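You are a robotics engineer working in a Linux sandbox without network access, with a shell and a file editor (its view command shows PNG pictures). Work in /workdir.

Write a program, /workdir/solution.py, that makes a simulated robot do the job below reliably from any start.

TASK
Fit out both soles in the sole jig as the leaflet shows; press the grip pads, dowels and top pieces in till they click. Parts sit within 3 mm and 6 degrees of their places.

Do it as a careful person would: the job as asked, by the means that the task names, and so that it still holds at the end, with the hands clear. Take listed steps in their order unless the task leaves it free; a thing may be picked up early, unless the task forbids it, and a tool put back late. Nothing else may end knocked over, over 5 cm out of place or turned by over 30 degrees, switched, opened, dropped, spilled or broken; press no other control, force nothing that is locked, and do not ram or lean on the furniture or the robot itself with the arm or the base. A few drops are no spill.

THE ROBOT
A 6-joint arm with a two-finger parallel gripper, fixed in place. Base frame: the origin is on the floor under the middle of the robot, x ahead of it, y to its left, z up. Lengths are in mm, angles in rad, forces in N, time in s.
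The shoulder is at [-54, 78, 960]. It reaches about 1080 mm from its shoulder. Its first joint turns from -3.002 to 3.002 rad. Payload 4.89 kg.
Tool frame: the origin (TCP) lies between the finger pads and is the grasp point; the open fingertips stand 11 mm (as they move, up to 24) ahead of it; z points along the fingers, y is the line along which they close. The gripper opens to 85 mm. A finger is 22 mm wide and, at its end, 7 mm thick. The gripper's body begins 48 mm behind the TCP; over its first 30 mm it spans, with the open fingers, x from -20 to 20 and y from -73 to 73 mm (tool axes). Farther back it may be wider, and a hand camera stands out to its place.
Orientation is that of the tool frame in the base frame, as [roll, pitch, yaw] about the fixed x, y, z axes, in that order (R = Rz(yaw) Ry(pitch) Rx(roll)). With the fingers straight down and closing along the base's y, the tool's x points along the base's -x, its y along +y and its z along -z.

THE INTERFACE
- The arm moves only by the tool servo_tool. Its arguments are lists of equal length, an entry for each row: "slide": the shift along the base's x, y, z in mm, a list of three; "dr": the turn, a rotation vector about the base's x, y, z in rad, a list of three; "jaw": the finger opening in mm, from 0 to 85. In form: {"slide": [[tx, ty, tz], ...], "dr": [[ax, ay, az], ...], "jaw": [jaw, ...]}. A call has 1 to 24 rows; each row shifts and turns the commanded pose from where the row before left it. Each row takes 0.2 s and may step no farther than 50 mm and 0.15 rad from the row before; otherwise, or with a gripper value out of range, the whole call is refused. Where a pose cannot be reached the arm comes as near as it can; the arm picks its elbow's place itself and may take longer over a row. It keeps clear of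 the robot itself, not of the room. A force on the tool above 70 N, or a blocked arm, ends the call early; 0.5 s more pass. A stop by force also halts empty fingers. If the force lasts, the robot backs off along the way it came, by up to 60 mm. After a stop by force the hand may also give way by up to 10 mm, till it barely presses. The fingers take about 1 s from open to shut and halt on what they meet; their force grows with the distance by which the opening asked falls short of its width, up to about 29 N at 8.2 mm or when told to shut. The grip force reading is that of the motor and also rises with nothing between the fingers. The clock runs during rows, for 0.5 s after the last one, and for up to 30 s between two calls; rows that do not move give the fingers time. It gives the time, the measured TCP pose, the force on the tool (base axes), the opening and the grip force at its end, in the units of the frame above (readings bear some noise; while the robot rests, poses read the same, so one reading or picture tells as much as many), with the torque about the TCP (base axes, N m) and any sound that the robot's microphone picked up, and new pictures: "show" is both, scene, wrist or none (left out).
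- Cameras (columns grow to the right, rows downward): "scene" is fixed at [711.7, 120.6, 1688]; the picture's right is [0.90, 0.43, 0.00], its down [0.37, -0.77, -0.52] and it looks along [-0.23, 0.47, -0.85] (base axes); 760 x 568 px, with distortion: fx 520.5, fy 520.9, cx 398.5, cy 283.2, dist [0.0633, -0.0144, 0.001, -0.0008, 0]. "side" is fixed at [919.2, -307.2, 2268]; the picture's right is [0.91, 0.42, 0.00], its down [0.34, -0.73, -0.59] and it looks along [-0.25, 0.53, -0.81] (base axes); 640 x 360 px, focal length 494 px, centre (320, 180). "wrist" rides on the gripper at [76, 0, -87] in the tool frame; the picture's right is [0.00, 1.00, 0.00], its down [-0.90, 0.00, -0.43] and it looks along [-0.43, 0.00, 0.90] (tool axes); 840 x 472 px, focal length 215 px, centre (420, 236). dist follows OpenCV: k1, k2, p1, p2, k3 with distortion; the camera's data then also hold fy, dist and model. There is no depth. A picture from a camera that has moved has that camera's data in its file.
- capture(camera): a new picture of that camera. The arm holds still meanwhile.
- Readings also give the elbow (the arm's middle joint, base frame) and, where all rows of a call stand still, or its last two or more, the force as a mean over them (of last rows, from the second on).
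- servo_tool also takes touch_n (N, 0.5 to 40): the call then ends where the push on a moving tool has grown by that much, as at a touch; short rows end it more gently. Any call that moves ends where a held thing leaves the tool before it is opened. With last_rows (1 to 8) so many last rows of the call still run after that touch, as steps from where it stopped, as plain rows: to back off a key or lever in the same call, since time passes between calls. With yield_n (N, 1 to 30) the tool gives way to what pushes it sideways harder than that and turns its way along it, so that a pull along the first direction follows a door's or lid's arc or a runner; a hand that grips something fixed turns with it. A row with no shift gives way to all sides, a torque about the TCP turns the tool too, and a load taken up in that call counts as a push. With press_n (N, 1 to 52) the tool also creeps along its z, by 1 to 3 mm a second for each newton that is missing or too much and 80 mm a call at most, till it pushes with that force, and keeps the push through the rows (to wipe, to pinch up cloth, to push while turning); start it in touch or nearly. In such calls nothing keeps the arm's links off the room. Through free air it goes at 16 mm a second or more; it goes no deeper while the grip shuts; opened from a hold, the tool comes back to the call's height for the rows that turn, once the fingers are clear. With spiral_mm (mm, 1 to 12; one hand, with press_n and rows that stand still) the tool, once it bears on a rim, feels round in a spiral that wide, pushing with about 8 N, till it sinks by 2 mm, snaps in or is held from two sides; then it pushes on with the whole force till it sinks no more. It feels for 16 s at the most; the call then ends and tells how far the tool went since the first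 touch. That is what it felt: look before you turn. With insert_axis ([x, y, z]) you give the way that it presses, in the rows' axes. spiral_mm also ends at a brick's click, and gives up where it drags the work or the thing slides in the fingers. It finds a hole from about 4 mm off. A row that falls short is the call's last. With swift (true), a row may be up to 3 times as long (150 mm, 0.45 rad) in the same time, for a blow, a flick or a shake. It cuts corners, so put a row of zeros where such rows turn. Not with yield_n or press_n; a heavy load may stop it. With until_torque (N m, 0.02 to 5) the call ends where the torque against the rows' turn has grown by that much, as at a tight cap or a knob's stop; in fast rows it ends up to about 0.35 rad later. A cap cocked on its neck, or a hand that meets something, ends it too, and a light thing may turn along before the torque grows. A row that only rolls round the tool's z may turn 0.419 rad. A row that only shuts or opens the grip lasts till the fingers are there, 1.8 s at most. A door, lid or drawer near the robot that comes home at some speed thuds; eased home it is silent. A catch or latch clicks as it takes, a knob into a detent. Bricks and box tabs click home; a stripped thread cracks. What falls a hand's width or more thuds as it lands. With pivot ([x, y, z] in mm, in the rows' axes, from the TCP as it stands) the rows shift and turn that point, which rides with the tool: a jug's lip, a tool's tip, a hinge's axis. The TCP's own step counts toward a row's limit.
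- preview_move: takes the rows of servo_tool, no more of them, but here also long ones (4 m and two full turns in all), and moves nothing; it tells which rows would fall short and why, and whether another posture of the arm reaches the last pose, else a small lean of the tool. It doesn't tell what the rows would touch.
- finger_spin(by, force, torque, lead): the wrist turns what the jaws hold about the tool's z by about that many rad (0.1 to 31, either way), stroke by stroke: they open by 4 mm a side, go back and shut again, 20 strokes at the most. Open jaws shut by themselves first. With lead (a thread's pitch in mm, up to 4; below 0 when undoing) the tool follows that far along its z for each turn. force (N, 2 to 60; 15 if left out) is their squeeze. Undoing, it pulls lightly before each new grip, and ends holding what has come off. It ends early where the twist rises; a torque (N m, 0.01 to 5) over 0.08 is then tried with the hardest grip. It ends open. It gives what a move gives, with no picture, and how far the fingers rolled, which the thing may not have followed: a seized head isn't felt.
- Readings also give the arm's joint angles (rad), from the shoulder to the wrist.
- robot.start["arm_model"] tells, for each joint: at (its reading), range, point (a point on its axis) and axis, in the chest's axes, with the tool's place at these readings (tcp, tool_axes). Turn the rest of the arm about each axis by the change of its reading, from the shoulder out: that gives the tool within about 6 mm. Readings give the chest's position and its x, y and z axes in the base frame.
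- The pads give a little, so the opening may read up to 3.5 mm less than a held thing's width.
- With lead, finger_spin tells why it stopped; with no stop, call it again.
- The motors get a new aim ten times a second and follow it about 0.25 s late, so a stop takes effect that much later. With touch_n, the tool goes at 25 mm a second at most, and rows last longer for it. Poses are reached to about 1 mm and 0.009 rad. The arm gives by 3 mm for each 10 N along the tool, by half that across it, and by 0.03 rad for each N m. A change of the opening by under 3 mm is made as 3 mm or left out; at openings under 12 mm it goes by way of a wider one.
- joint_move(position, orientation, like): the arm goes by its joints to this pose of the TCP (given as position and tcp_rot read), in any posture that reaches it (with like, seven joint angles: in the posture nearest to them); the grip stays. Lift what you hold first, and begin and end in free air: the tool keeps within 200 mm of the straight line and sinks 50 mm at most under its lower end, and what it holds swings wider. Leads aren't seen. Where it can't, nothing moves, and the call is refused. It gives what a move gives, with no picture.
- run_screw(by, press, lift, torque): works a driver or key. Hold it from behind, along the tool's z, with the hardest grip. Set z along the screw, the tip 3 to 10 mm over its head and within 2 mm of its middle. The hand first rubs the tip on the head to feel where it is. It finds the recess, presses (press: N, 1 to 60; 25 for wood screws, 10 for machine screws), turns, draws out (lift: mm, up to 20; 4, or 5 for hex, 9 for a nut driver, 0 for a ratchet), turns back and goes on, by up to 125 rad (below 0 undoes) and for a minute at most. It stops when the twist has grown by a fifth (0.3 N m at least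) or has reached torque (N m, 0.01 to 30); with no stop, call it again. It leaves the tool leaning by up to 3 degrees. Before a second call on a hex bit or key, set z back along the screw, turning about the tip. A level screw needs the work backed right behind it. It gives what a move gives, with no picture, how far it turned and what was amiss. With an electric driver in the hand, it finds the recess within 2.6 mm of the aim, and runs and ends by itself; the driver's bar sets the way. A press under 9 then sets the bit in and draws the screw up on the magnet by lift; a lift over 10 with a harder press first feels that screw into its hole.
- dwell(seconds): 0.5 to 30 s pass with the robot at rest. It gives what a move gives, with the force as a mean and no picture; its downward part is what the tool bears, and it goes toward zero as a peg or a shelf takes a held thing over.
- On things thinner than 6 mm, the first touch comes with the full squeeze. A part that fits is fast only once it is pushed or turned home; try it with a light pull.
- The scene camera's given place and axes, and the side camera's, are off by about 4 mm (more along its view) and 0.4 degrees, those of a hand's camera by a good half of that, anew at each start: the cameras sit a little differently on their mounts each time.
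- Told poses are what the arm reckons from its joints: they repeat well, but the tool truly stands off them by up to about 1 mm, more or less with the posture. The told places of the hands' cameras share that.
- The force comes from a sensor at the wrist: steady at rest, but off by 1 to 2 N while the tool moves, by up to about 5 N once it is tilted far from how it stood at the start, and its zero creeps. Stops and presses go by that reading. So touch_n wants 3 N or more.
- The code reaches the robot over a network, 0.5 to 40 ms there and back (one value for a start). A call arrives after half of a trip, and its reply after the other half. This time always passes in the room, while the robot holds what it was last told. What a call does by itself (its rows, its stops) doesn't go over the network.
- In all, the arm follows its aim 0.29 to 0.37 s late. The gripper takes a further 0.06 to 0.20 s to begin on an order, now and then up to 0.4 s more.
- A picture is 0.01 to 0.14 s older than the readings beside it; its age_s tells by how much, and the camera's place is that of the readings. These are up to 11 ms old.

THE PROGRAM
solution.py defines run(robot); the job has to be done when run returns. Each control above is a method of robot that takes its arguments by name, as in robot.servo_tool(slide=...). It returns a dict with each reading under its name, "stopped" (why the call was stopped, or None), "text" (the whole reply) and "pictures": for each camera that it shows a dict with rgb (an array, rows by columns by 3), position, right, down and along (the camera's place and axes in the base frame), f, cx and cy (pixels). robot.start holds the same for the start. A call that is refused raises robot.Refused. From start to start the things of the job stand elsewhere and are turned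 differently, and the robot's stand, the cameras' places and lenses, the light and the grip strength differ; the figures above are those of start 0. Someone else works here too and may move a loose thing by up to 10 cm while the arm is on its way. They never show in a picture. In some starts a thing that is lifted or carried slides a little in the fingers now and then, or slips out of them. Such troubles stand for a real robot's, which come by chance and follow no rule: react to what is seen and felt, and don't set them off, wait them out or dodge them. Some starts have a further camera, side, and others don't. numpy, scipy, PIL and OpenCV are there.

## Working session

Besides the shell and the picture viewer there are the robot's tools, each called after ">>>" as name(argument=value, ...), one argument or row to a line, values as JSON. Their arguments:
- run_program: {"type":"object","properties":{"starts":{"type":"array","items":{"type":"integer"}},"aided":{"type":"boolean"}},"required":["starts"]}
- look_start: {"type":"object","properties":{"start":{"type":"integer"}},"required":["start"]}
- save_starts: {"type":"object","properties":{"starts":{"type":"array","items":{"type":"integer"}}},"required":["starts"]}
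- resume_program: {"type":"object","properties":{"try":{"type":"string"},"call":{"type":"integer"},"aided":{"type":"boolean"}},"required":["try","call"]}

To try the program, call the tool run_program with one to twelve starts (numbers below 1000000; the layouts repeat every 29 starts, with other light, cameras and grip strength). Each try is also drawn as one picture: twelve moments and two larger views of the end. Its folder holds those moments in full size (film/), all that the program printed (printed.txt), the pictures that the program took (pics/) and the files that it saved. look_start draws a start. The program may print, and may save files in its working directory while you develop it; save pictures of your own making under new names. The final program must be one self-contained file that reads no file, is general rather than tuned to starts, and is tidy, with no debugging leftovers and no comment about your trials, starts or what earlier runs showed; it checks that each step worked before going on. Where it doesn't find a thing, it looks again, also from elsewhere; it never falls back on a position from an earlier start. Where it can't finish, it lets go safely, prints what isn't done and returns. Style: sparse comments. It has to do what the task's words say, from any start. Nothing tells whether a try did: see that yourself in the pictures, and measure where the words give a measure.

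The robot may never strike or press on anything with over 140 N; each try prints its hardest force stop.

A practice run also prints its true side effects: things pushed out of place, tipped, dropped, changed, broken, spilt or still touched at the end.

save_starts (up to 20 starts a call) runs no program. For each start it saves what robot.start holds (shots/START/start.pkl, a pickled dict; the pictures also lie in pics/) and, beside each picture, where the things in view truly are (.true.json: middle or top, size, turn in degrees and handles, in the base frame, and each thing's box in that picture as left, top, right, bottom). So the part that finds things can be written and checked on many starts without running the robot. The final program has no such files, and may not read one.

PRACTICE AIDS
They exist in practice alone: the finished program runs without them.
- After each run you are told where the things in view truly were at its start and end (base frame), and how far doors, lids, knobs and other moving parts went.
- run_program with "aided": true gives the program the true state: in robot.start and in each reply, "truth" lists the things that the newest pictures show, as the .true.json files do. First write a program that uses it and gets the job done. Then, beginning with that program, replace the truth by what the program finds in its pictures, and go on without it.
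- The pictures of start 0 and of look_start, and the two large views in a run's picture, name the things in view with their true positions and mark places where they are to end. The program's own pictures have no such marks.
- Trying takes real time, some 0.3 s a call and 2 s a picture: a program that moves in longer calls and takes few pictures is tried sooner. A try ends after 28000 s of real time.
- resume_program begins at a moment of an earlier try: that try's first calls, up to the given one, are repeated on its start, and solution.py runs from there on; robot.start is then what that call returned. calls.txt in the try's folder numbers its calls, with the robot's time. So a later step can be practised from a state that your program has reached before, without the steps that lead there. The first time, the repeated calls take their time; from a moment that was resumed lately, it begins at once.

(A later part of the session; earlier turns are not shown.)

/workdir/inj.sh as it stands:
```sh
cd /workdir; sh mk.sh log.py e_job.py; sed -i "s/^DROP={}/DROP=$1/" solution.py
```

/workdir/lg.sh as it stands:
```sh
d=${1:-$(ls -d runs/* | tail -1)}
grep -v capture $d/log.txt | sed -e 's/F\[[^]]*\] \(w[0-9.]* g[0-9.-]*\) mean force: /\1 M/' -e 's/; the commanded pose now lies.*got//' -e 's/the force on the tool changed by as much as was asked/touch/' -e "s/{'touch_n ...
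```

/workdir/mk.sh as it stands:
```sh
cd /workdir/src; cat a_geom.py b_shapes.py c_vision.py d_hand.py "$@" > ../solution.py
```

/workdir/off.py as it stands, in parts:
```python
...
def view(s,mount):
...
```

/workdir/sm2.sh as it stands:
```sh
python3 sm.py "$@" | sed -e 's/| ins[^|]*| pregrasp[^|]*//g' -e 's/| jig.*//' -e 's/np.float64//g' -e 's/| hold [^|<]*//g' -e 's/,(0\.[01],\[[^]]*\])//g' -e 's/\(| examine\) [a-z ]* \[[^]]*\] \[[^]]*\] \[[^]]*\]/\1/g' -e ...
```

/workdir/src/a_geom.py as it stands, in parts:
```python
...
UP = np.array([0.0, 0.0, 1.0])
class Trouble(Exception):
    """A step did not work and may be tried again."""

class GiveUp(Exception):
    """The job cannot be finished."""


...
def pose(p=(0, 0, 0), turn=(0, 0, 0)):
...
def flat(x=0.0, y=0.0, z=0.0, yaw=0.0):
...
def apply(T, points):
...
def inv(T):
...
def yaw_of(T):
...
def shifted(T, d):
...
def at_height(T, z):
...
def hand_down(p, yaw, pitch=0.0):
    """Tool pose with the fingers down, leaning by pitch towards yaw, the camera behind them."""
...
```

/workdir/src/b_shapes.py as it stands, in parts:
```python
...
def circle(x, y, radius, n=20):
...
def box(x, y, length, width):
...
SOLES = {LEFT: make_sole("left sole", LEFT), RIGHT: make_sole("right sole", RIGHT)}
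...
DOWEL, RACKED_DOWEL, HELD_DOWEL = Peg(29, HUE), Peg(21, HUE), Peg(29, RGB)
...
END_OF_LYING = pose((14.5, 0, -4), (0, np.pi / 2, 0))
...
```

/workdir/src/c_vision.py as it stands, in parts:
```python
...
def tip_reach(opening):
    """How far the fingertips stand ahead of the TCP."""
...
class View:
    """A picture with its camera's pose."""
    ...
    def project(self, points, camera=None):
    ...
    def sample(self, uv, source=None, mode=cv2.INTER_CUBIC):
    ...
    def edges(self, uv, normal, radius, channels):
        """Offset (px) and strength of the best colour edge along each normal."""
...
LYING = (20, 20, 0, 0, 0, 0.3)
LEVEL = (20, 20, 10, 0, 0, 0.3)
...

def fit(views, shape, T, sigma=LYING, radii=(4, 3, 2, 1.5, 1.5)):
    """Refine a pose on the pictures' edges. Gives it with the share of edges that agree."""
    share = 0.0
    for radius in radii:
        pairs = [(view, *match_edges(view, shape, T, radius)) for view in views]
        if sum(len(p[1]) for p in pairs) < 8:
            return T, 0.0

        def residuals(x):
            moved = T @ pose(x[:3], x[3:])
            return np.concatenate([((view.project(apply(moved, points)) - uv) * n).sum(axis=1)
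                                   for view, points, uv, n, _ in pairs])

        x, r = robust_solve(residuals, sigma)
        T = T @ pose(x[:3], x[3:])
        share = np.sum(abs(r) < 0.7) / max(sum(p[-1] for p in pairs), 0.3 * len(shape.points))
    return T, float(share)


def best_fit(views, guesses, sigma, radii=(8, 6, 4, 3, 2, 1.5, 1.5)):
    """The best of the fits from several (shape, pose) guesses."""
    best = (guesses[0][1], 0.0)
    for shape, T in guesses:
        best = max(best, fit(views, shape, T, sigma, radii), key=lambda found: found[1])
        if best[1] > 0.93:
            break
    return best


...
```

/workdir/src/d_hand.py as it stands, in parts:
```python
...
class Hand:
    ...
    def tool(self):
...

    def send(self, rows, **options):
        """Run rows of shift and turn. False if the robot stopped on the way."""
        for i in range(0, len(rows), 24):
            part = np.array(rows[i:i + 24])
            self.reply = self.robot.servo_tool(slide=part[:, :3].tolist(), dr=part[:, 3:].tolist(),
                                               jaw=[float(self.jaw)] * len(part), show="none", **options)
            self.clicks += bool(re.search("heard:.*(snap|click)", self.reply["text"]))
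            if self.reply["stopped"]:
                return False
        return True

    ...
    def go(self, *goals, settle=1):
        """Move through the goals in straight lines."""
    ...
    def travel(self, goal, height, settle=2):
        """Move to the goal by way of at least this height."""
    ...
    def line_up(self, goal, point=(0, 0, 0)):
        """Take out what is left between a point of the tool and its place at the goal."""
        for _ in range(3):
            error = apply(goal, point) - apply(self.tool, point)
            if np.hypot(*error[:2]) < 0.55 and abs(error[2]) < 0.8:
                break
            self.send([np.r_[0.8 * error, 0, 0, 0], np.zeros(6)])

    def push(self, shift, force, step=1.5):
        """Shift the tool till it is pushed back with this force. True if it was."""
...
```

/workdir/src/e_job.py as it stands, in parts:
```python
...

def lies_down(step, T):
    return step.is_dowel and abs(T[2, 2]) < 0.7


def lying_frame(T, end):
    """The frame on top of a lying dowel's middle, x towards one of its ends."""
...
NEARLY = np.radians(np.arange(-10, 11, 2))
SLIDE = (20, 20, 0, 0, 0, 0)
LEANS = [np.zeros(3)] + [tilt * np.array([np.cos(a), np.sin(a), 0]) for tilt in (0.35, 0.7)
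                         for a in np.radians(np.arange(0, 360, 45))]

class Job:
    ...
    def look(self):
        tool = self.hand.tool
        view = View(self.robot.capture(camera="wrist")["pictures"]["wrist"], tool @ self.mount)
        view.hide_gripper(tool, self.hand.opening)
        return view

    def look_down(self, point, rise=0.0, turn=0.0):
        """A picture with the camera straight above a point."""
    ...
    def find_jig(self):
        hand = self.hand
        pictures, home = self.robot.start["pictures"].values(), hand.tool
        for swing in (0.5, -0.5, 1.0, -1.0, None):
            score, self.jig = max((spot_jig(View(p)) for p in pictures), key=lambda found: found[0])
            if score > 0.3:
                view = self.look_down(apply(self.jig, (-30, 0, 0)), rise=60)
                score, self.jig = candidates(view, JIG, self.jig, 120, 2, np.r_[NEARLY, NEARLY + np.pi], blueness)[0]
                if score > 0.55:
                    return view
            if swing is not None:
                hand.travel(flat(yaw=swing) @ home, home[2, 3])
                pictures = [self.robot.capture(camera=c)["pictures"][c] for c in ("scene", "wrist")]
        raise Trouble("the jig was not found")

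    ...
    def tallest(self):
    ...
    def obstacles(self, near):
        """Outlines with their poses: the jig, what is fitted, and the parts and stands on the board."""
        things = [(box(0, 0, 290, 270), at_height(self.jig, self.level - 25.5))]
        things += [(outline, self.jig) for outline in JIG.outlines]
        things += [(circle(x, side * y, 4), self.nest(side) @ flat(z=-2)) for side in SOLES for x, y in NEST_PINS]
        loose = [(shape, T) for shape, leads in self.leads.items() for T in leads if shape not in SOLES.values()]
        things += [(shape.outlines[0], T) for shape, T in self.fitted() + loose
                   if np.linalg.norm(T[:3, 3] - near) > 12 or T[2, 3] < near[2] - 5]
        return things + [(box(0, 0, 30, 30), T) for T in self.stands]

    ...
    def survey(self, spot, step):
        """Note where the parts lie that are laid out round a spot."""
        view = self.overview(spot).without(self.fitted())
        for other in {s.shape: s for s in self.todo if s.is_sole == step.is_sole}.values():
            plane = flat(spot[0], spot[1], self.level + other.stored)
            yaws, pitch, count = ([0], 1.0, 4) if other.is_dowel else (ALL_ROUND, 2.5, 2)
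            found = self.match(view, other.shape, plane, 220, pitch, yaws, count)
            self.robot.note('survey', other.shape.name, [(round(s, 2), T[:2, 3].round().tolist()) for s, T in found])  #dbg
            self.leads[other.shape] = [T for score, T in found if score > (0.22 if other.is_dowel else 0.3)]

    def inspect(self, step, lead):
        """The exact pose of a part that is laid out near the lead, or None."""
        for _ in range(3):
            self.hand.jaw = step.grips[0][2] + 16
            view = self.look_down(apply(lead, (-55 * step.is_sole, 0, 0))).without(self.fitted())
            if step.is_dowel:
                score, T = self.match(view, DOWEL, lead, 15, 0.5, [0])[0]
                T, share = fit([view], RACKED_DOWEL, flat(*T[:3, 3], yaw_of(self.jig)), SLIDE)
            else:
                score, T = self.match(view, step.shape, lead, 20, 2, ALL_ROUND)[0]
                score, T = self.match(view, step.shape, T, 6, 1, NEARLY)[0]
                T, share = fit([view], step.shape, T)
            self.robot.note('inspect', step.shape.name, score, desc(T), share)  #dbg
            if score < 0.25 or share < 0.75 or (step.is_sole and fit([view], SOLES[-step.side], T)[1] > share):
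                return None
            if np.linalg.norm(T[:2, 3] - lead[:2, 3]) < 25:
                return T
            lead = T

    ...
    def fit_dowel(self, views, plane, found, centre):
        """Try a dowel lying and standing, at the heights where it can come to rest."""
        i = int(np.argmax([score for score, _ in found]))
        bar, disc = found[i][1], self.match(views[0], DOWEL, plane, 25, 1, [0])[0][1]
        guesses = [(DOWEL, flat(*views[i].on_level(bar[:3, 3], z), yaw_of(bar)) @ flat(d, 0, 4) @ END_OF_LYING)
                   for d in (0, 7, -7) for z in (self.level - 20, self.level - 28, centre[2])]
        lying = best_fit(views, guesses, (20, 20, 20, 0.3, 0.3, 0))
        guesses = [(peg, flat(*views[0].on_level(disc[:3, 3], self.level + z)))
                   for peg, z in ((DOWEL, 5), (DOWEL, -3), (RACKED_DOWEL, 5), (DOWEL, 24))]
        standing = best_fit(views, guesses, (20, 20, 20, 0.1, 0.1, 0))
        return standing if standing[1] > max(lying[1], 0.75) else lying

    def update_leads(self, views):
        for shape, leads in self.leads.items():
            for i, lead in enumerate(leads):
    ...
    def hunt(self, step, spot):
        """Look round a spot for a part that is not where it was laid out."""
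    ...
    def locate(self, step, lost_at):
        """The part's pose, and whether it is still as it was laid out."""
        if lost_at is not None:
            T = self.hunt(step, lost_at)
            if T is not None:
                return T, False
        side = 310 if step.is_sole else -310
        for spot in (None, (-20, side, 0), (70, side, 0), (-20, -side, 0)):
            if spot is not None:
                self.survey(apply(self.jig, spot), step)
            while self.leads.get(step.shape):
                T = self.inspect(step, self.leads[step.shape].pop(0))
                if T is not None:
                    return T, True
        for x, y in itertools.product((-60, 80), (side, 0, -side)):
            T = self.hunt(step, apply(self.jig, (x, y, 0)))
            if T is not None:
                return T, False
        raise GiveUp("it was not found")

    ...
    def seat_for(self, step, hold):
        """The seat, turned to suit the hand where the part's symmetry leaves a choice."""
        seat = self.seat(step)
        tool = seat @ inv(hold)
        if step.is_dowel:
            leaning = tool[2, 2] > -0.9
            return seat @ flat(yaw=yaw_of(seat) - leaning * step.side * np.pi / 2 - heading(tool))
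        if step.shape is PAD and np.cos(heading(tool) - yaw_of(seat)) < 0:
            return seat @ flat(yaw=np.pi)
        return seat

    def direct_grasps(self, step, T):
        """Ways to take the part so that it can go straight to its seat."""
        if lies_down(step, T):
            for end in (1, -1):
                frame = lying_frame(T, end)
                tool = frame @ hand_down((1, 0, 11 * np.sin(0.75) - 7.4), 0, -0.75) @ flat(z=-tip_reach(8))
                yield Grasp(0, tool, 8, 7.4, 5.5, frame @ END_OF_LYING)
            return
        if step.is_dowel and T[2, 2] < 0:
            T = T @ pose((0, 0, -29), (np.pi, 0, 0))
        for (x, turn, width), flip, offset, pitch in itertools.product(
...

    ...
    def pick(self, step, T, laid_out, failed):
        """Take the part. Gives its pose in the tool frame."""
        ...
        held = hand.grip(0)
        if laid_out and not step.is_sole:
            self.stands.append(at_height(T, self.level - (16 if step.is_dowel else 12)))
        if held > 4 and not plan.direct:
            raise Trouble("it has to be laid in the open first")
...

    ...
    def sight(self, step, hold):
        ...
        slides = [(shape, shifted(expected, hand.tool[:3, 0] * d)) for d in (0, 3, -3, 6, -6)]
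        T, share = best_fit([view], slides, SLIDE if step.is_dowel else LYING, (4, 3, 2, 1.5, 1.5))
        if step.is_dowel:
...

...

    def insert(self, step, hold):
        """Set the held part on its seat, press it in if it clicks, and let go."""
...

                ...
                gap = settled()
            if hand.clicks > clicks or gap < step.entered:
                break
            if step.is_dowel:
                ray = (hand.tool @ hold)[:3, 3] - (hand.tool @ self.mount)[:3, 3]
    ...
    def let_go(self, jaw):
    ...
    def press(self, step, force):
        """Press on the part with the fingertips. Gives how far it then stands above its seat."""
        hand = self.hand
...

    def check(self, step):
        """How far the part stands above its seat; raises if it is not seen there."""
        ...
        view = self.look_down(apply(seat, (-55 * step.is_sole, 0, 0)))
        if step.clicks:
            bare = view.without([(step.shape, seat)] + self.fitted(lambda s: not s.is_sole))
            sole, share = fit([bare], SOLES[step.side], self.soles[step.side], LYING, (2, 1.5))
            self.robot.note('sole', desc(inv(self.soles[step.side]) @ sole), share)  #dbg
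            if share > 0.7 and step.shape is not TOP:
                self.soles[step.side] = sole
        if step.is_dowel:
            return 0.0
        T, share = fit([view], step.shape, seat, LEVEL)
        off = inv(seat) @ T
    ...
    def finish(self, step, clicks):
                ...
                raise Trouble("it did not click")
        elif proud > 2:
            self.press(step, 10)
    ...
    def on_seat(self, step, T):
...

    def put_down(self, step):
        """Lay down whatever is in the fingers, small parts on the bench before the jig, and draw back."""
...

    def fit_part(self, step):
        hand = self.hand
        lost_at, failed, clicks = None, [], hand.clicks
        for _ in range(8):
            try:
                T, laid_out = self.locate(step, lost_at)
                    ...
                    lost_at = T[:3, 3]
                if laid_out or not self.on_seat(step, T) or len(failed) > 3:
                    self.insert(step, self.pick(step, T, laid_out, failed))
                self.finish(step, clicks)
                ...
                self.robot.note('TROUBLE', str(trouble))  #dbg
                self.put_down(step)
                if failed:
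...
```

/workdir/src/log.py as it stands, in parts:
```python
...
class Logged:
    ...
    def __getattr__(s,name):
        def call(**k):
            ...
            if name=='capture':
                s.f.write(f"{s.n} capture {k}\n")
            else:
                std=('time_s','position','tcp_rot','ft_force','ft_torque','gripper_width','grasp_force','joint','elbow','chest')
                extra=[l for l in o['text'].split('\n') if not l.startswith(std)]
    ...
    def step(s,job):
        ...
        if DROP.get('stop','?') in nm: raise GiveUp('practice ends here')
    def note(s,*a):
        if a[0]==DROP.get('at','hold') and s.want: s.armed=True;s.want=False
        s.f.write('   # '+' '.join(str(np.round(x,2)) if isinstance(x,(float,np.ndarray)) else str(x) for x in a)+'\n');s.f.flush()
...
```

View /workdir/v/a.png

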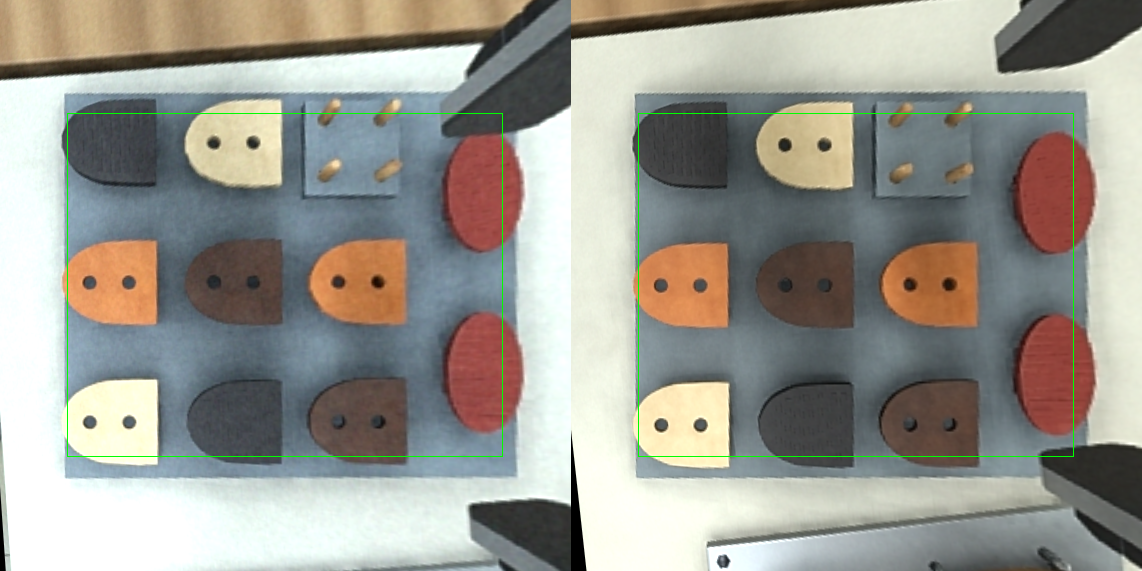

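```bash
cd /workdir; cat > ed.py <<'E'
class Ed:
    def __init__(s,p): s.p='/workdir/src/'+p;s.s=open(s.p).read()
    def rep(s,a,b):
        assert a in s.s,a
        s.s=s.s.replace(a,b)
    def between(s,a,b,new):
        i=s.s.index(a);j=s.s.index(b,i);s.s=s.s[:i]+new+s.s[j:]
    def save(s): open(s.p,'w').write(s.s)
E
python3 - <<'E'
from ed import Ed
e=Ed('c_vision.py')
e.rep('''def fit(views, shape, T, sigma=LYING, radii=(4, 3, 2, 1.5, 1.5)):
    """Refine a pose on the pictures' edges. Gives it with the share of edges that agree."""
    share = 0.0
''','''def fit(views, shape, T, sigma=LYING, radii=(4, 3, 2, 1.5, 1.5), axes=np.eye(3)):
    """Refine a pose on the pictures' edges. Gives it with the share of edges that agree.

    sigma tells how freely it may shift along and turn about the given axes of its frame.
    """
    share = 0.0
''')
e.rep("moved = T @ pose(x[:3], x[3:])","moved = T @ pose(axes @ x[:3], axes @ x[3:])")
e.rep("        T = T @ pose(x[:3], x[3:])\n","        T = T @ pose(axes @ x[:3], axes @ x[3:])\n")
e.rep("radii=(8, 6, 4, 3, 2, 1.5, 1.5)):","radii=(8, 6, 4, 3, 2, 1.5, 1.5), axes=np.eye(3)):")
e.rep("fit(views, shape, T, sigma, radii), key","fit(views, shape, T, sigma, radii, axes), key")
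e.save()

e=Ed('d_hand.py')
e.rep('''            self.clicks += bool(re.search("heard:.*(snap|click)", self.reply["text"]))
''','''            self.listen(self.reply)
''')
e.rep('''    def send(self, rows''','''    def listen(self, reply):
        self.clicks += bool(re.search("heard:.*(snap|click)", reply["text"]))

    def picture(self, camera):
        reply = self.robot.capture(camera=camera)
        self.listen(reply)
        return reply["pictures"][camera]

    def send(self, rows''')
e.rep('''                break
            self.send([np.r_[0.8 * error''','''                break
            if np.linalg.norm(error) > 10:
                raise Trouble("the arm fell short")
            self.send([np.r_[0.8 * error''')
e.save()

e=Ed('e_job.py')
e.rep('View(self.robot.capture(camera="wrist")["pictures"]["wrist"], tool','View(self.hand.picture("wrist"), tool')
e.rep('[self.robot.capture(camera=c)["pictures"][c] for c in','[hand.picture(camera) for camera in')
e.rep("return things + [(box(0, 0, 30, 30), T) for T in self.stands]","return things + self.stands")
e.rep('''if score > (0.22 if other.is_dowel else 0.3)]
''','''if score > (0.22 if other.is_dowel else 0.3)]
        self.update_leads([view])
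        if not (step.is_sole or self.stands):
            self.map_board()

    def map_board(self):
        """Infer the parts board and its stands from the parts laid out on it."""
        parts = [(shape, T) for shape, leads in self.leads.items() for T in leads if shape not in SOLES.values()]
        if len(parts) > 2:
            points = np.vstack([apply(T, shape.points)[:, :2] for shape, T in parts])
            centre, size, angle = cv2.minAreaRect(points.astype(np.float32))
            self.stands = [(box(0, 0, size[0] + 28, size[1] + 28), flat(*centre, self.level - 24, np.radians(angle)))]
            self.stands += [(box(0, 0, 32, 32), at_height(T, self.level - (16 if shape is DOWEL else 12)))
                            for shape, T in parts]
''')
e.between("        if laid_out and not step.is_sole:\n            self.stands","        if held > 4","")
e.rep("(box(0, 0, 290, 270), at_height(self.jig, self.level - 25.5))","(box(0, 0, 290, 270), at_height(self.jig, self.level - 24))")
e.rep('''        lying = best_fit(views, guesses, (20, 20, 20, 0.3, 0.3, 0))
''','''        lying = best_fit(views, guesses, (20, 20, 20, 0.3, 0.3, 0))
        frame = lying_frame(lying[0], 1)
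        support = min((self.level - 32, self.level - 24, self.level), key=lambda z: abs(frame[2, 3] - 8 - z))
        level = flat(*frame[:2, 3], support + 8, yaw_of(frame)) @ END_OF_LYING
        level = fit(views, DOWEL, level, (0, 20, 20, 0.3, 0, 0))
        if level[1] > lying[1] - 0.12:
            lying = level
''')
e.between('''        T, share = best_fit([view], slides, SLIDE''','''        else:
            tips =''','''        axes = hold[:3, :3].T
        T, share = best_fit([view], slides, SLIDE if step.is_dowel else LYING, (4, 3, 2, 1.5, 1.5), axes)
        if step.is_dowel:
            slid = fit([view], shape, T, (20, 20, 0, 0, 0.2, 0), axes=axes)
''')
e.rep('''            if hand.clicks > clicks or gap < step.entered:
                break
''','''            if step.is_dowel and leans(hand.tool) and hand.clicks == clicks and touched < 2:
                hand.go(shifted(hand.tool, UP * 15))
                raise Trouble("it is the wrong way round")
            if hand.clicks > clicks or gap < step.entered:
                break
''')
e.rep('''            leaning = tool[2, 2] > -0.9
            return seat @ flat(yaw=yaw_of(seat) - leaning * step.side''','''            return seat @ flat(yaw=yaw_of(seat) - leans(tool) * step.side''')
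e.rep('''def lies_down(step, T):''','''def leans(tool):
    return tool[2, 2] > -0.85


def lies_down(step, T):''')
e.rep("hand_down((1, 0, 11 * np.sin(0.75) - 7.4), 0, -0.75)","hand_down((2.5, 0, 11 * np.sin(SLANT) - 7.4), 0, -SLANT)")
e.rep("SLIDE = (20, 20, 0, 0, 0, 0)\n","SLIDE = (20, 20, 0, 0, 0, 0)\nSLANT = 0.75  # the hand's lean when it takes a dowel that lies down\n")
e.between('''    def put_down(self, step):''','''    def fit_part(''','''    def put_down(self, step, failed):
        """Lay down whatever is in the fingers, small parts on the bench before the jig, and draw back."""
        hand = self.hand
        if hand.jaw == 0 and hand.opening > 2 and hand.reply["grasp_force"] > 10:
            if not step.is_sole:
                slanted = step.is_dowel and leans(hand.tool)
                turn = -step.side * np.pi / 2 if slanted else -np.pi / 2 * (step.is_dowel and hand.opening > 18)
                over = self.jig @ hand_down((-180, 0, 30), turn, -SLANT * slanted)
                hand.travel(over, self.tallest() + 65)
                failed += [over] * 2 * slanted
            hand.push(-UP * 80, 4, 3.4)
        self.let_go(hand.opening + 8 if hand.jaw == 0 else hand.jaw)

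''')
e.rep("self.put_down(step)","self.put_down(step, failed)")
e.between('''        if step.clicks:
            for force in (32, 40):''','''        elif proud > 2:''','''        if step.clicks:
            for force in (32, 40):
                if hand.clicks == clicks:
                    self.press(step, force)
            if hand.clicks == clicks:
                raise Trouble("it did not click")
''')
e.between('''        if step.is_dowel:
            return 0.0
''','''        T, share = fit([view], step.shape, seat, LEVEL)''','''        if step.is_dowel:
            if not self.plugged(step, view):
                raise Trouble("it is not in its hole")
            return 0.0
''')
e.rep('''    def check(self, step):''','''    def plugged(self, step, view):
        """Whether a dowel's hole, seen from above, no longer looks dark."""
        hole = at_height(self.seat(step), self.level)
        inner, outer = (np.median(view.sample(view.project(apply(hole, np.c_[circle(0, 0, r), np.zeros(20)]))[None]))
                        for r in (2, 9))
        self.robot.note('plugged', inner / outer)  #dbg
        return inner > 0.8 * outer

    def check(self, step):''')
e.rep('''        if lost_at is not None:
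            T = self.hunt(step, lost_at)
''','''        if lost_at is not None:
            seat = self.seat(step)
            if step.is_dowel and self.plugged(step, self.look_down(seat[:3, 3])):
                return shifted(seat, UP * 5), False
            T = self.hunt(step, lost_at)
''')
e.save()
E
grep -n "def press" -A18 src/e_job.py | tail -8; sh inj.sh "{'dowel':.75,'stop':'dark'}"; python3 -c "import solution"
```

```text
542-        gap = hand.tool[2, 3] - tip_reach(hand.jaw) - seat[2, 3]
543-        self.robot.note('pressed', gap)  #dbg
544-        hand.send([np.r_[UP * 25, 0, 0, 0]])
545-        return gap
546-
547-    def plugged(self, step, view):
548-        """Whether a dowel's hole, seen from above, no longer looks dark."""
549-        hole = at_height(self.seat(step), self.level)
```

>>> run_program(
  starts=[7,11],
  aided=true,
)

```text
start 7: the program crashed; ended at 238 s after 168 calls; force stops 0; side effects: dowel r1 is still touched; picture: runs/019_start7/film.png
truly, at the start (base frame, mm): left sole middle [110.0, 893.0, 767.0], turned 53.0 degrees; dark heel lift middle [472.0, 433.0, 763.0], turned 45.0 degrees; pale heel lift middle [349.0, 441.0, 763.0], turned 45.0 degrees; tan heel lift middle [530.0, 491.0, 763.0], turned 45.0 degrees; right sole middle [16.0, 964.0, 767.0], turned 53.0 degrees; dark heel lift middle [465.0, 556.0, 763.0], turned 45.0 degrees; pale heel lift middle [537.0, 368.0, 763.0], turned 45.0 degrees; tan heel lift middle [414.0, 375.0, 763.0], turned 45.0 degrees; heel dowel middle [568.0, 426.0, 763.0], turned -45.0 degrees; heel dowel middle [595.0, 453.0, 763.0], turned -45.0 degrees; rubber top piece middle [479.0, 310.0, 764.0], turned 45.0 degrees; grip pad middle [547.0, 593.0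, 760.0], turned -45.0 degrees; heel dowel middle [595.0, 399.0, 763.0], turned -45.0 degrees; heel dowel middle [622.0, 426.0, 763.0], turned -45.0 degrees; rubber top piece middle [407.0, 499.0, 764.0], turned 45.0 degrees; grip pad middle [632.0, 508.0, 760.0], turned -45.0 degrees
truly, at the end (base frame, mm): left sole middle [255.0, 780.0, 767.0], turned 45.0 degrees; dark heel lift middle [472.0, 433.0, 763.0], turned 45.0 degrees; pale heel lift middle [349.0, 441.0, 763.0], turned 45.0 degrees; tan heel lift middle [549.0, 511.0, 760.0], turned 45.0 degrees; right sole middle [349.0, 687.0, 767.0], turned 45.0 degrees; dark heel lift middle [465.0, 557.0, 763.0], turned 45.0 degrees; pale heel lift middle [537.0, 368.0, 763.0], turned 45.0 degrees; tan heel lift middle [414.0, 376.0, 763.0], turned 45.0 degrees; heel dowel middle [202.0, 724.0, 779.0], turned -2.0 degrees; heel dowel middle [595.0, 453.0, 763.0], turned -45.0 degrees; rubber top piece middle [479.0, 310.0, 764.0], turned 45.0 degrees; grip pad middle [293.0, 820.0, 772.0], turned 45.0 degrees; heel dowel middle [595.0, 399.0, 763.0], turned -45.0 degrees; heel dowel middle [188.0, 619.0, 772.0], turned -46.0 degrees; rubber top piece middle [407.0, 499.0, 764.0], turned 45.0 degrees; grip pad middle [389.0, 725.0, 772.0], turned 45.0 degrees
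dowel on the left sole: a move was stopped; trying again
dowel on the left sole: a move was stopped; trying again
dowel on the left sole: it has to be laid in the open first; trying again
Traceback (most recent call last):
  File "solution.py", line 1269, in fit_part
    self.insert(step, self.pick(step, T, laid_out, failed))
                      ~~~~~~~~~^^^^^^^^^^^^^^^^^^^^^^^^^^^
  File "solution.py", line 1076, in pick
    raise Trouble("it has to be laid in the open first")
<run_path>.Trouble: it has to be laid in the open first

During handling of the above exception, another exception occurred:

Traceback (most recent call last):
  File "solution.py", line 1297, in run
    job.work()
    ~~~~~~~~^^
  File "solution.py", line 1284, in work
    self.fit_part(self.todo[0])
    ~~~~~~~~~~~~~^^^^^^^^^^^^^^
  File "solution.py", line 1275, in fit_part
    self.put_down(step, failed)
    ~~~~~~~~~~~~~^^^^^^^^^^^^^^
  File "solution.py", line 1256, in put_down
    failed += [over] * 2 * slanted
              ~~~~~~~~~~~^~~~~~~~~
TypeError: can't multiply sequence by non-int of type 'numpy.bool'

start 11: the program ran to its end; ended at 450 s after 295 calls; force stops 0; side effects: none; picture: runs/019_start11/film.png
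truly, at the start (base frame, mm): left sole middle [89.0, 785.0, 767.0], turned 55.0 degrees; dark heel lift middle [457.0, 404.0, 763.0], turned 43.0 degrees; pale heel lift middle [334.0, 416.0, 763.0], turned 43.0 degrees; tan heel lift middle [517.0, 460.0, 763.0], turned 43.0 degrees; right sole middle [-8.0, 852.0, 767.0], turned 55.0 degrees; dark heel lift middle [455.0, 527.0, 763.0], turned 43.0 degrees; pale heel lift middle [519.0, 336.0, 763.0], turned 43.0 degrees; tan heel lift middle [396.0, 349.0, 763.0], turned 43.0 degrees; heel dowel middle [553.0, 393.0, 763.0], turned -47.0 degrees; heel dowel middle [581.0, 419.0, 763.0], turned -47.0 degrees; rubber top piece middle [459.0, 281.0, 764.0], turned 43.0 degrees; grip pad middle [538.0, 561.0, 760.0], turned -47.0 degrees; heel dowel middle [578.0, 365.0, 763.0], turned -47.0 degrees; heel dowel middle [606.0, 391.0, 763.0], turned -47.0 degrees; rubber top piece middle [395.0, 472.0, 764.0], turned 43.0 degrees; grip pad middle [620.0, 472.0, 760.0], turned -47.0 degrees
truly, at the end (base frame, mm): left sole middle [254.0, 709.0, 767.0], turned 45.0 degrees; dark heel lift middle [457.0, 404.0, 763.0], turned 43.0 degrees; pale heel lift middle [334.0, 416.0, 763.0], turned 43.0 degrees; tan heel lift middle [517.0, 460.0, 763.0], turned 43.0 degrees; right sole middle [348.0, 616.0, 767.0], turned 45.0 degrees; dark heel lift middle [455.0, 527.0, 763.0], turned 43.0 degrees; pale heel lift middle [519.0, 336.0, 763.0], turned 43.0 degrees; tan heel lift middle [396.0, 349.0, 763.0], turned 43.0 degrees; heel dowel middle [182.0, 635.0, 779.0], turned -12.0 degrees; heel dowel middle [581.0, 419.0, 763.0], turned -47.0 degrees; rubber top piece middle [459.0, 281.0, 764.0], turned 43.0 degrees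; grip pad middle [388.0, 654.0, 772.0], turned 45.0 degrees; heel dowel middle [201.0, 653.0, 779.0], turned -50.0 degrees; heel dowel middle [292.0, 562.0, 780.0], turned -34.0 degrees; rubber top piece middle [395.0, 472.0, 764.0], turned 43.0 degrees; grip pad middle [293.0, 749.0, 772.0], turned 46.0 degrees
dowel on the left sole: a move was stopped; trying again
dowel on the right sole: a move was stopped; trying again
dowel on the right sole: it did not click; trying again
dowel on the right sole: it did not click; trying again
dowel on the right sole: it did not click; trying again
dowel on the right sole: it did not click; trying again
dowel on the right sole: it did not click; trying again
dowel on the right sole: it did not click; trying again
dowel on the right sole: it did not click; trying again
Stopped: it would not go in. Not done: dowel on the right sole; dowel on the right sole; dark lift on the left sole; dark lift on the right sole; pale lift on the left sole; pale lift on the right sole; tan lift on the left sole; tan lift on the right sole; top piece on the left sole; top piece on the right sole
```

```bash
cd /workdir; sh sm2.sh runs/019_start7 runs/019_start11 | grep -E "##|dowel" | sed -e 's/| hunt \[\(([^)]*)\)[^|]*/| hunt \1 /g' -e 's/| loose [^|]*//g' | cut -c1-900; sh lg.sh runs/019_start7 | tail -9 | cut -c1-170
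```

```text
## runs/019_start7 
dowel left: | INJECT 5 13 | !! a move was stopped | plugged 0.5 | hunt (0.4,[-48,-212]) | examine y0 t[-1.3,-0.6] 0.9 in jig [ -51.8 -208.9 15.5] | plan ((1),'[0.1,0,16.2] y-180',8,16,True) | held [-0.4,0.3,0] y0 1 | err [-0.1,-0.1,9.6] | err [0,0,6.4] <heard: snap> | err [1.3,-0.2,-3.3] | plugged 1.3
dowel left: | INJECT 4 15 | !! a move was stopped | plugged 0.4 | hunt (0.6,[-36,-299]) | examine y93.8 t[-4,57.1] 1 in jig [ -24.9 -288.5 -10. ] | plan ((5.3),'[-20.5,3.5,-4.3] y90 t[57.3,0]',16,16,False) | !! it has to be laid in the open first
## runs/019_start11 
dowel left: | held [0.2,-0.2,0] y0 1 | err [-0.4,-0.3,9.7] | err [-0.3,0.1,5.9] <heard: snap> | err [1.6,-0.1,-2.7] | plugged 1.1
dowel left: | INJECT 6 13 | !! a move was stopped | plugged 0.4 | hunt (0.6,[-44,-211]) | examine y0 t[-0.6,0] 1 in jig [ -55.3 -197.4 36.3] | held [-0.6,0,0] y0 1 | err [0,-0.5,9.6] | err [0.1,-0.5,6.1] <heard: snap> | err [2.2,0,-2.3] | plugged 1.4
dowel right: | INJECT 13 14 | !! a move was stopped | plugged 0.4 | hunt (0.6,[-51,11]) | examine y110.3 t[-20.3,53.6] 0.9 in jig [-43. 26.1 -10. ] | plan ((1.5),'[-23.2,0,4.3] y-180 t[41.9,0]',8,16,True) | held [-0.4,-1.2,-0.4] y0 0.84 | err [0,0.5,10.3] | err [-0.4,0.5,6.6] | err [-1.2,-0.1,-0.3] | plugged 1.3 | pressed -0.95 | pressed -1.2 | !! it did not click | plugged 1.3 | plugged 1.3 | pressed -0.75 | pressed -1.1 | !! it did not click | plugged 1.3 | plugged 1.3 | pressed -0.85 | pressed -0.95 | !! it did not click | plugged 1.3 | plugged 1.3 | pressed -0.75 | pressed -0.95 | !! it did not click | plugged 1.3 | plugged 1.3 | pressed -0.75 | pressed -0.95 | !! it did not click | plugged 1.3 | plugged 1.3 | pressed -0.75 | pressed -1.1 | !! it did not click | plugged 1.3 | plugged 1.3 | pressed -0.75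 | pressed -1.9 | !! it did not click
161 t225.2 15r [-59.2, 19.6, -41.0] j32.0  -> [484.7, 505.7, 824.9] w32.3 g0.1 M[-0.24, 0.18, 0.36]
162 t226.3 2r [-0.1, 0.7, -0.2] j32.0  -> [485.0, 507.3, 824.9] F[-0.6, 0.4, 0.8] w32.3 g0.1 
163 t227.3 2r [-0.3, -0.6, -0.2] j32.0  -> [484.6, 505.8, 824.8] F[-0.8, -0.1, 0.6] w32.3 g0.0 
164 t228.4 2r [0.0, 0.6, -0.1] j32.0  -> [484.2, 506.7, 824.0] F[-0.8, -0.2, 0.4] w32.3 g0.0 
165 t231.2 11r [0.0, 0.0, -50.7] j32.0 T5} -> [484.6, 507.0, 773.9] F[-0.6, 0.1, 0.8] w32.3 g0.0 
166 t232.1 1r [0.0, 0.0, 0.0] j32.0  -> [484.5, 506.9, 774.0] w32.3 g0.1 M[-0.75, 0.15, 0.66]
167 t233.7 2r [0.0, 0.0, 0.0] j0.0  -> [484.3, 506.8, 774.0] w8.0 g29.6 M[-1.44, -0.46, 0.63]
   # TROUBLE it has to be laid in the open first
168 t237.9 18r [-310.0, 99.2, 18.8] j0.0  -> [174.9, 606.3, 792.8] w8.0 g29.7 M[-0.61, 0.24, 0.14]
```

```bash
cd /workdir; python3 - <<'E'
from ed import Ed
e=Ed('a_geom.py')
e.rep('''class GiveUp(''','''class WrongWay(Trouble):
    """The dowel in the fingers has to be turned end for end."""


class GiveUp(''')
e.save()
e=Ed('e_job.py')
e.between('''            if step.is_dowel and leans(hand.tool) and hand.clicks == clicks''','''            if hand.clicks > clicks or gap''','''            if step.is_dowel and not laid_out and hand.clicks == clicks and gap < 1.5:
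                hand.go(shifted(hand.tool, UP * 15))
                raise WrongWay("it does not click this way round")
''')
e.rep("def insert(self, step, hold):","def insert(self, step, hold, laid_out):")
e.rep("self.insert(step, self.pick(step, T, laid_out, failed))","self.insert(step, self.pick(step, T, laid_out, failed), laid_out)")
e.between('''    def put_down(self, step, failed):''','''    def fit_part(''','''    def put_down(self, step, slanted):
        """Lay down whatever is in the fingers, small parts on the bench before the jig, and draw back."""
        hand = self.hand
        if hand.jaw == 0 and hand.opening > 2 and hand.reply["grasp_force"] > 10:
            if not step.is_sole:
                turn = -step.side * np.pi / 2 if slanted else -np.pi / 2 * (step.is_dowel and hand.opening > 18)
                hand.travel(self.jig @ hand_down((-180, 0, 30), turn, -SLANT * slanted), self.tallest() + 65)
            hand.push(-UP * 80, 4, 3.4)
        self.let_go(hand.opening + 8 if hand.jaw == 0 else hand.jaw)

''')
e.rep('''                self.put_down(step, failed)
''','''                self.put_down(step, isinstance(trouble, WrongWay))
                if isinstance(trouble, WrongWay):
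                    failed = [hand.tool] * 4
''')
e.rep('''        gap = hand.tool[2, 3] - tip_reach(hand.jaw) - seat[2, 3]
        self.robot.note('pressed', gap)  #dbg
        hand.send([np.r_[UP * 25, 0, 0, 0]])
        return gap
''','''        self.robot.note('pressed', hand.tool[2, 3] - tip_reach(hand.jaw) - seat[2, 3])  #dbg
        hand.send([np.r_[UP * 25, 0, 0, 0]])
''')
e.rep('"""Press on the part with the fingertips. Gives how far it then stands above its seat."""','"""Press on the part with the fingertips."""')
e.rep("        lost_at, failed, clicks = None, [], hand.clicks\n        for _ in range(8):","        lost_at, failed, clicks = None, [], hand.clicks\n        stuck = False\n        for _ in range(10):")
e.rep('''                if laid_out or not self.on_seat(step, T) or len(failed) > 3:
''','''                stuck = not laid_out and self.on_seat(step, T) and not stuck
                if not stuck:
''')
e.s=e.s.replace("stuck = False","settled = False").replace("stuck = not laid_out and self.on_seat(step, T) and not stuck","settled = not laid_out and self.on_seat(step, T) and not settled").replace("if not stuck:","if not settled:")
e.rep("return shifted(seat, UP * 5), False","return shifted(seat, UP * 2), False")
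e.save()
e=Ed('log.py')
e.rep('''                s.f.write(f"{s.n} capture {k}\\n")
''','''                s.f.write(f"{s.n} capture {k}\\n");s.truth=o.get('truth')
''')
e.rep('''    def note(s,*a):
''','''    truth=None
    def note(s,*a):
        if a[0] in('plugged','examine') and s.truth:
            st=s.job.todo[0];P=s.job.seat(st)[:3,3] if a[0]=='plugged' else a[3];c=[t for t in s.truth if st.shape.name.split()[0] in t['name']]
            if c:
                t=min(c,key=lambda t:np.linalg.norm(np.array(t['centre'])-P))
                if np.linalg.norm(np.array(t['centre'])-P)<50: a=a+('TRUE',apply(inv(s.job.jig),t['centre']).round().tolist(),'tilt',t.get('tilt'))
''')
e.save()
E
sh inj.sh "{'dowel':.8,'stop':'dark','span':(.6,1.1)}"; python3 -c "import solution"
```

```text
(no output)
```

>>> run_program(
  starts=[11,12],
  aided=true,
)

```text
start 11: the program ran to its end; ended at 435 s after 292 calls; force stops 0; side effects: none; picture: runs/020_start11/film.png
truly, at the start (base frame, mm): left sole middle [89.0, 785.0, 767.0], turned 55.0 degrees; dark heel lift middle [457.0, 404.0, 763.0], turned 43.0 degrees; pale heel lift middle [334.0, 416.0, 763.0], turned 43.0 degrees; tan heel lift middle [517.0, 460.0, 763.0], turned 43.0 degrees; right sole middle [-8.0, 852.0, 767.0], turned 55.0 degrees; dark heel lift middle [455.0, 527.0, 763.0], turned 43.0 degrees; pale heel lift middle [519.0, 336.0, 763.0], turned 43.0 degrees; tan heel lift middle [396.0, 349.0, 763.0], turned 43.0 degrees; heel dowel middle [553.0, 393.0, 763.0], turned -47.0 degrees; heel dowel middle [581.0, 419.0, 763.0], turned -47.0 degrees; rubber top piece middle [459.0, 281.0, 764.0], turned 43.0 degrees; grip pad middle [538.0, 561.0, 760.0], turned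 -47.0 degrees; heel dowel middle [578.0, 365.0, 763.0], turned -47.0 degrees; heel dowel middle [606.0, 391.0, 763.0], turned -47.0 degrees; rubber top piece middle [395.0, 472.0, 764.0], turned 43.0 degrees; grip pad middle [620.0, 472.0, 760.0], turned -47.0 degrees
truly, at the end (base frame, mm): left sole middle [254.0, 709.0, 767.0], turned 45.0 degrees; dark heel lift middle [457.0, 404.0, 763.0], turned 43.0 degrees; pale heel lift middle [334.0, 416.0, 763.0], turned 43.0 degrees; tan heel lift middle [517.0, 460.0, 763.0], turned 43.0 degrees; right sole middle [348.0, 615.0, 767.0], turned 45.0 degrees; dark heel lift middle [455.0, 527.0, 763.0], turned 43.0 degrees; pale heel lift middle [519.0, 336.0, 763.0], turned 43.0 degrees; tan heel lift middle [396.0, 349.0, 763.0], turned 43.0 degrees; heel dowel middle [182.0, 635.0, 779.0], turned 127.0 degrees; heel dowel middle [275.0, 543.0, 779.0], turned -15.0 degrees; rubber top piece middle [459.0, 281.0, 764.0], turned 43.0 degrees; grip pad middle [388.0, 654.0, 772.0], turned 46.0 degrees; heel dowel middle [201.0, 653.0, 779.0], turned -49.0 degrees; heel dowel middle [293.0, 561.0, 779.0], turned -10.0 degrees; rubber top piece middle [395.0, 472.0, 764.0], turned 43.0 degrees; grip pad middle [293.0, 749.0, 772.0], turned 46.0 degrees
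dowel on the left sole: a move was stopped; trying again
dowel on the right sole: a move was stopped; trying again
dowel on the right sole: it has to be laid in the open first; trying again
dowel on the right sole: it does not click this way round; trying again
dowel on the right sole: a move was stopped; trying again
Stopped: practice ends here. Not done: dark lift on the left sole; dark lift on the right sole; pale lift on the left sole; pale lift on the right sole; tan lift on the left sole; tan lift on the right sole; top piece on the left sole; top piece on the right sole

start 12: the program ran to its end; ended at 527 s after 340 calls; force stops 0; side effects: none; picture: runs/020_start12/film.png
truly, at the start (base frame, mm): left sole middle [208.0, 883.0, 767.0], turned 49.0 degrees; dark heel lift middle [540.0, 392.0, 763.0], turned 48.0 degrees; pale heel lift middle [417.0, 392.0, 763.0], turned 48.0 degrees; tan heel lift middle [594.0, 454.0, 763.0], turned 48.0 degrees; right sole middle [119.0, 960.0, 767.0], turned 49.0 degrees; dark heel lift middle [525.0, 515.0, 763.0], turned 48.0 degrees; pale heel lift middle [609.0, 331.0, 763.0], turned 48.0 degrees; tan heel lift middle [486.0, 331.0, 763.0], turned 48.0 degrees; heel dowel middle [636.0, 391.0, 763.0], turned -42.0 degrees; heel dowel middle [662.0, 420.0, 763.0], turned -42.0 degrees; rubber top piece middle [554.0, 270.0, 764.0], turned 48.0 degrees; grip pad middle [605.0, 556.0, 760.0], turned -42.0 degrees; heel dowel middle [665.0, 366.0, 763.0], turned -42.0 degrees; heel dowel middle [690.0, 394.0, 763.0], turned -42.0 degrees; rubber top piece middle [471.0, 453.0, 764.0], turned 48.0 degrees; grip pad middle [695.0, 477.0, 760.0], turned -42.0 degrees
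truly, at the end (base frame, mm): left sole middle [325.0, 709.0, 767.0], turned 46.0 degrees; dark heel lift middle [540.0, 392.0, 763.0], turned 48.0 degrees; pale heel lift middle [417.0, 392.0, 763.0], turned 48.0 degrees; tan heel lift middle [594.0, 454.0, 763.0], turned 48.0 degrees; right sole middle [419.0, 616.0, 767.0], turned 45.0 degrees; dark heel lift middle [525.0, 515.0, 763.0], turned 48.0 degrees; pale heel lift middle [609.0, 331.0, 763.0], turned 48.0 degrees; tan heel lift middle [486.0, 331.0, 763.0], turned 48.0 degrees; heel dowel middle [272.0, 653.0, 779.0], turned 51.0 degrees; heel dowel middle [363.0, 562.0, 779.0], turned 38.0 degrees; rubber top piece middle [554.0, 270.0, 764.0], turned 48.0 degrees; grip pad middle [459.0, 654.0, 772.0], turned 46.0 degrees; heel dowel middle [265.0, 625.0, 776.0], turned -129.0 degrees; heel dowel middle [360.0, 535.0, 776.0], turned -22.0 degrees; rubber top piece middle [471.0, 453.0, 764.0], turned 48.0 degrees; grip pad middle [364.0, 749.0, 772.0], turned 46.0 degrees
dowel on the left sole: a move was stopped; trying again
dowel on the left sole: the grip missed; trying again
dowel on the left sole: it does not click this way round; trying again
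dowel on the left sole: a move was stopped; trying again
dowel on the left sole: it does not click this way round; trying again
dowel on the right sole: a move was stopped; trying again
dowel on the right sole: a move was stopped; trying again
Stopped: it was not found. Not done: dowel on the right sole; dark lift on the left sole; dark lift on the right sole; pale lift on the left sole; pale lift on the right sole; tan lift on the left sole; tan lift on the right sole; top piece on the left sole; top piece on the right sole
```

```bash
cd /workdir; sh sm2.sh runs/020_* | grep -E "##|dowel.*!!" | sed -e 's/| hunt \[\(([^)]*)\)[^|]*/| hunt \1 /g' -e 's/| loose [^|]*//g' | cut -c1-1000
```

```text
## runs/020_start11 
dowel left: | INJECT 10 13 | !! a move was stopped | plugged 0.4 TRUE [-77,64,17] t3 | hunt (0.6,[-96,-3]) | examine y128.7 t[-36.7,44] 0.9 in jig [-93.7 11.2 -10. ] TRUE [-94,-4,-10] t90 | plan ((1.6),'[-23.2,0,4.3] y-180 t[41.9,0]',8,16,True) | held [1.4,-1.9,1.6] y0 0.67 | err [-0.1,0,9.8] | err [-0.4,0.1,5.4] <heard: snap > | err [-1.2,0.9,-1.5] | plugged 1.4 TRUE [-103,65,17] t2
dowel right: | INJECT 14 14 | !! a move was stopped | plugged 0.4 | hunt (0.5,[-72,14]) | examine y106.2 t[-17.4,54.6] 0.9 in jig [-61.1 32.3 -10. ] TRUE [-67,19,-10] t90 | plan ((4.6),'[-20.5,-1.7,-19.3] y90 t[57.3,0]',17,16,False) | !! it has to be laid in the open first | plugged 0.4 | hunt (0.6,[-191,0]) | examine y44.8 t[40.5,40.5] 0.9 in jig [-172.8 0.3 -18. ] TRUE [-186,0,-18] t90 | plan ((0.8),'[-21.6,0,4.3] y180 t[41.9,0]',8,16,True) | held [-0.2,-0.3,-0.2] y0 0.98 | err [-0.4,-0.2,10.2] | err [-0.3,-0.4,-0.6] | err [-0.8,0,-1.1] | !! it does not click this way round | plugged 0.4 | hunt (0.7,[-184,-17]) | examine y134.7 t[-40.3,40.8] 1 in jig [-180.2 -2.3 -18. ] TRUE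 [-179,-17,-18] t90 | plan ((1.1),'[-22.4,0,4.3] y180 t[41.9,0]',8,16,True) | held [-0.5,-1.5,-0.5] y0 0.96 | err [-0.5,0.1,10.1] | err [-0.5,0.1,5.3] <heard: snap > | err [-0.5,-0.7,-1.8] | plugged 1.3 TRUE [-77,-66,17] t1
dowel right: | INJECT 12 13 | !! a move was stopped | plugged 0.4 TRUE [-77,-66,17] t1 | hunt (0.6,[-103,-1]) | examine y0 t[-1,-1.2] 0.9 in jig [-105.5 -0.6 14.1 ] TRUE [-104,-1,1] t0 | held [0.5,0.3,0] y0 1 | err [0.2,-0.2,9.9] | err [0.4,-0.2,4.1] <heard: snap> | err [2.2,0.1,-4.9] | plugged 1.1 TRUE [-102,-66,17] t4
## runs/020_start12 
dowel left: | INJECT 12 12 | !! a move was stopped | plugged 0.5 | hunt (0.5,[-32,8]) | examine y120.7 t[-30.1,48.8] 1 in jig [-26 23 -10. ] TRUE [-29,9,-10] t90 | plan ((1.5),'[-23.2,0,4.3] y180 t[41.9,0]',8,16,True) <LEFT call 119> | !! the grip missed | plugged 0.5 | hunt (0.4,[-32,12]) | examine y136.2 t[-42.2,38.8] 1 in jig [-32.2 30.3 -10. ] TRUE [-31,16,-10] t90 | plan ((0.8),'[-21.6,0,4.3] y-180 t[41.9,0]',8,16,True) | held [-1.4,0.1,-1.5] y0 0.83 | err [0.1,-0.5,9.7] | err [0.5,0,4.5] | err [2.1,1.6,-6.4] | !! it does not click this way round | plugged 0.5 | hunt (0.6,[-184,14]) | examine y134.3 t[-40.6,40.4] 1 in jig [-180.3 27.9 -18. ] TRUE [-180,14,-18] t90 | plan ((1.3),'[-22.4,0,4.3] y-180 t[41.9,0]',8,16,True) | held [-0.6,1.5,-0.6] y0 0.94 | err [-0.1,-0.4,9.8] | err [0.3,0.3,5.1] <heard: snap> | err [-0.9,0.9,-2.6] | plugged 1.3 TRUE [-79,66,17] t1
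dowel left: | INJECT 14 14 | !! a move was stopped | plugged 0.5 TRUE [-79,66,17] t1 | hunt (0.5,[-109,18]) | examine y143.3 t[-46.4,33.6] 0.9 in jig [-109.6 34.5 -10. ] TRUE [-107,21,-10] t90 | plan ((0.8),'[-21.6,0,4.3] y180 t[41.9,0]',8,16,True) | held [0,1,0] y0 0.72 | err [0,-0.4,10.1] | err [0.1,0,7.5] | err [-2.5,0.9,0.7] | !! it does not click this way round | plugged 0.5 TRUE [-78,65,17] t1 | hunt (0.6,[-184,12]) | examine y135.8 t[-41,40] 0.9 in jig [-179.9 26.6 -18. ] TRUE [-179,12,-18] t90 | plan ((1.3),'[-22.4,0,4.3] y-180 t[41.9,0]',8,16,True) | held [3.8,0.1,4.1] y0 0.54 | err [-0.9,-0.1,11.9] | err [0,-1.2,1.8] | err [-0.1,-1.2,1.8] | plugged 1.2 TRUE [-104,55,14] t90 | pressed -18.2 <heard: snap> | pressed -19.8 <heard: pop>
dowel right: | INJECT 11 13 | !! a move was stopped | plugged 0.4 | hunt (0.5,[-117,-14]) | examine y20.8 t[53.6,20.3] 1 in jig [-104 -20.3 -10. ] TRUE [-116,-14,-10] t90 | plan ((1),'[-21.6,0,4.3] y180 t[41.9,0]',8,16,True) | held [-0.5,0.3,-0.6] y0 0.98 | err [0.2,-0.1,10.4] | err [-0.3,-0.1,5.5] <heard: snap > | err [-0.7,-0.4,-1.9] | plugged 1.1 TRUE [-77,-64,17] t2
dowel right: | INJECT 10 14 | !! a move was stopped | plugged 0.5 TRUE [-98,-81,14] t90 | hunt (0.1,[-135,-208]) | hunt (0.1,[21,-331]) | hunt (0.1,[-148,-201]) | hunt (0.1,[-69,611]) | hunt (0.1,[-6,-326]) | hunt (0.1,[286,17]) | examine y163.2 t[-47.7,13.6] 0.4 in jig [255.4 26.5 24.9] | examine y-174.4 t[-57.3,-1.2] 0.4 in jig [259.3 27.4 14. ] | hunt (0.1,[138,404]) 
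```

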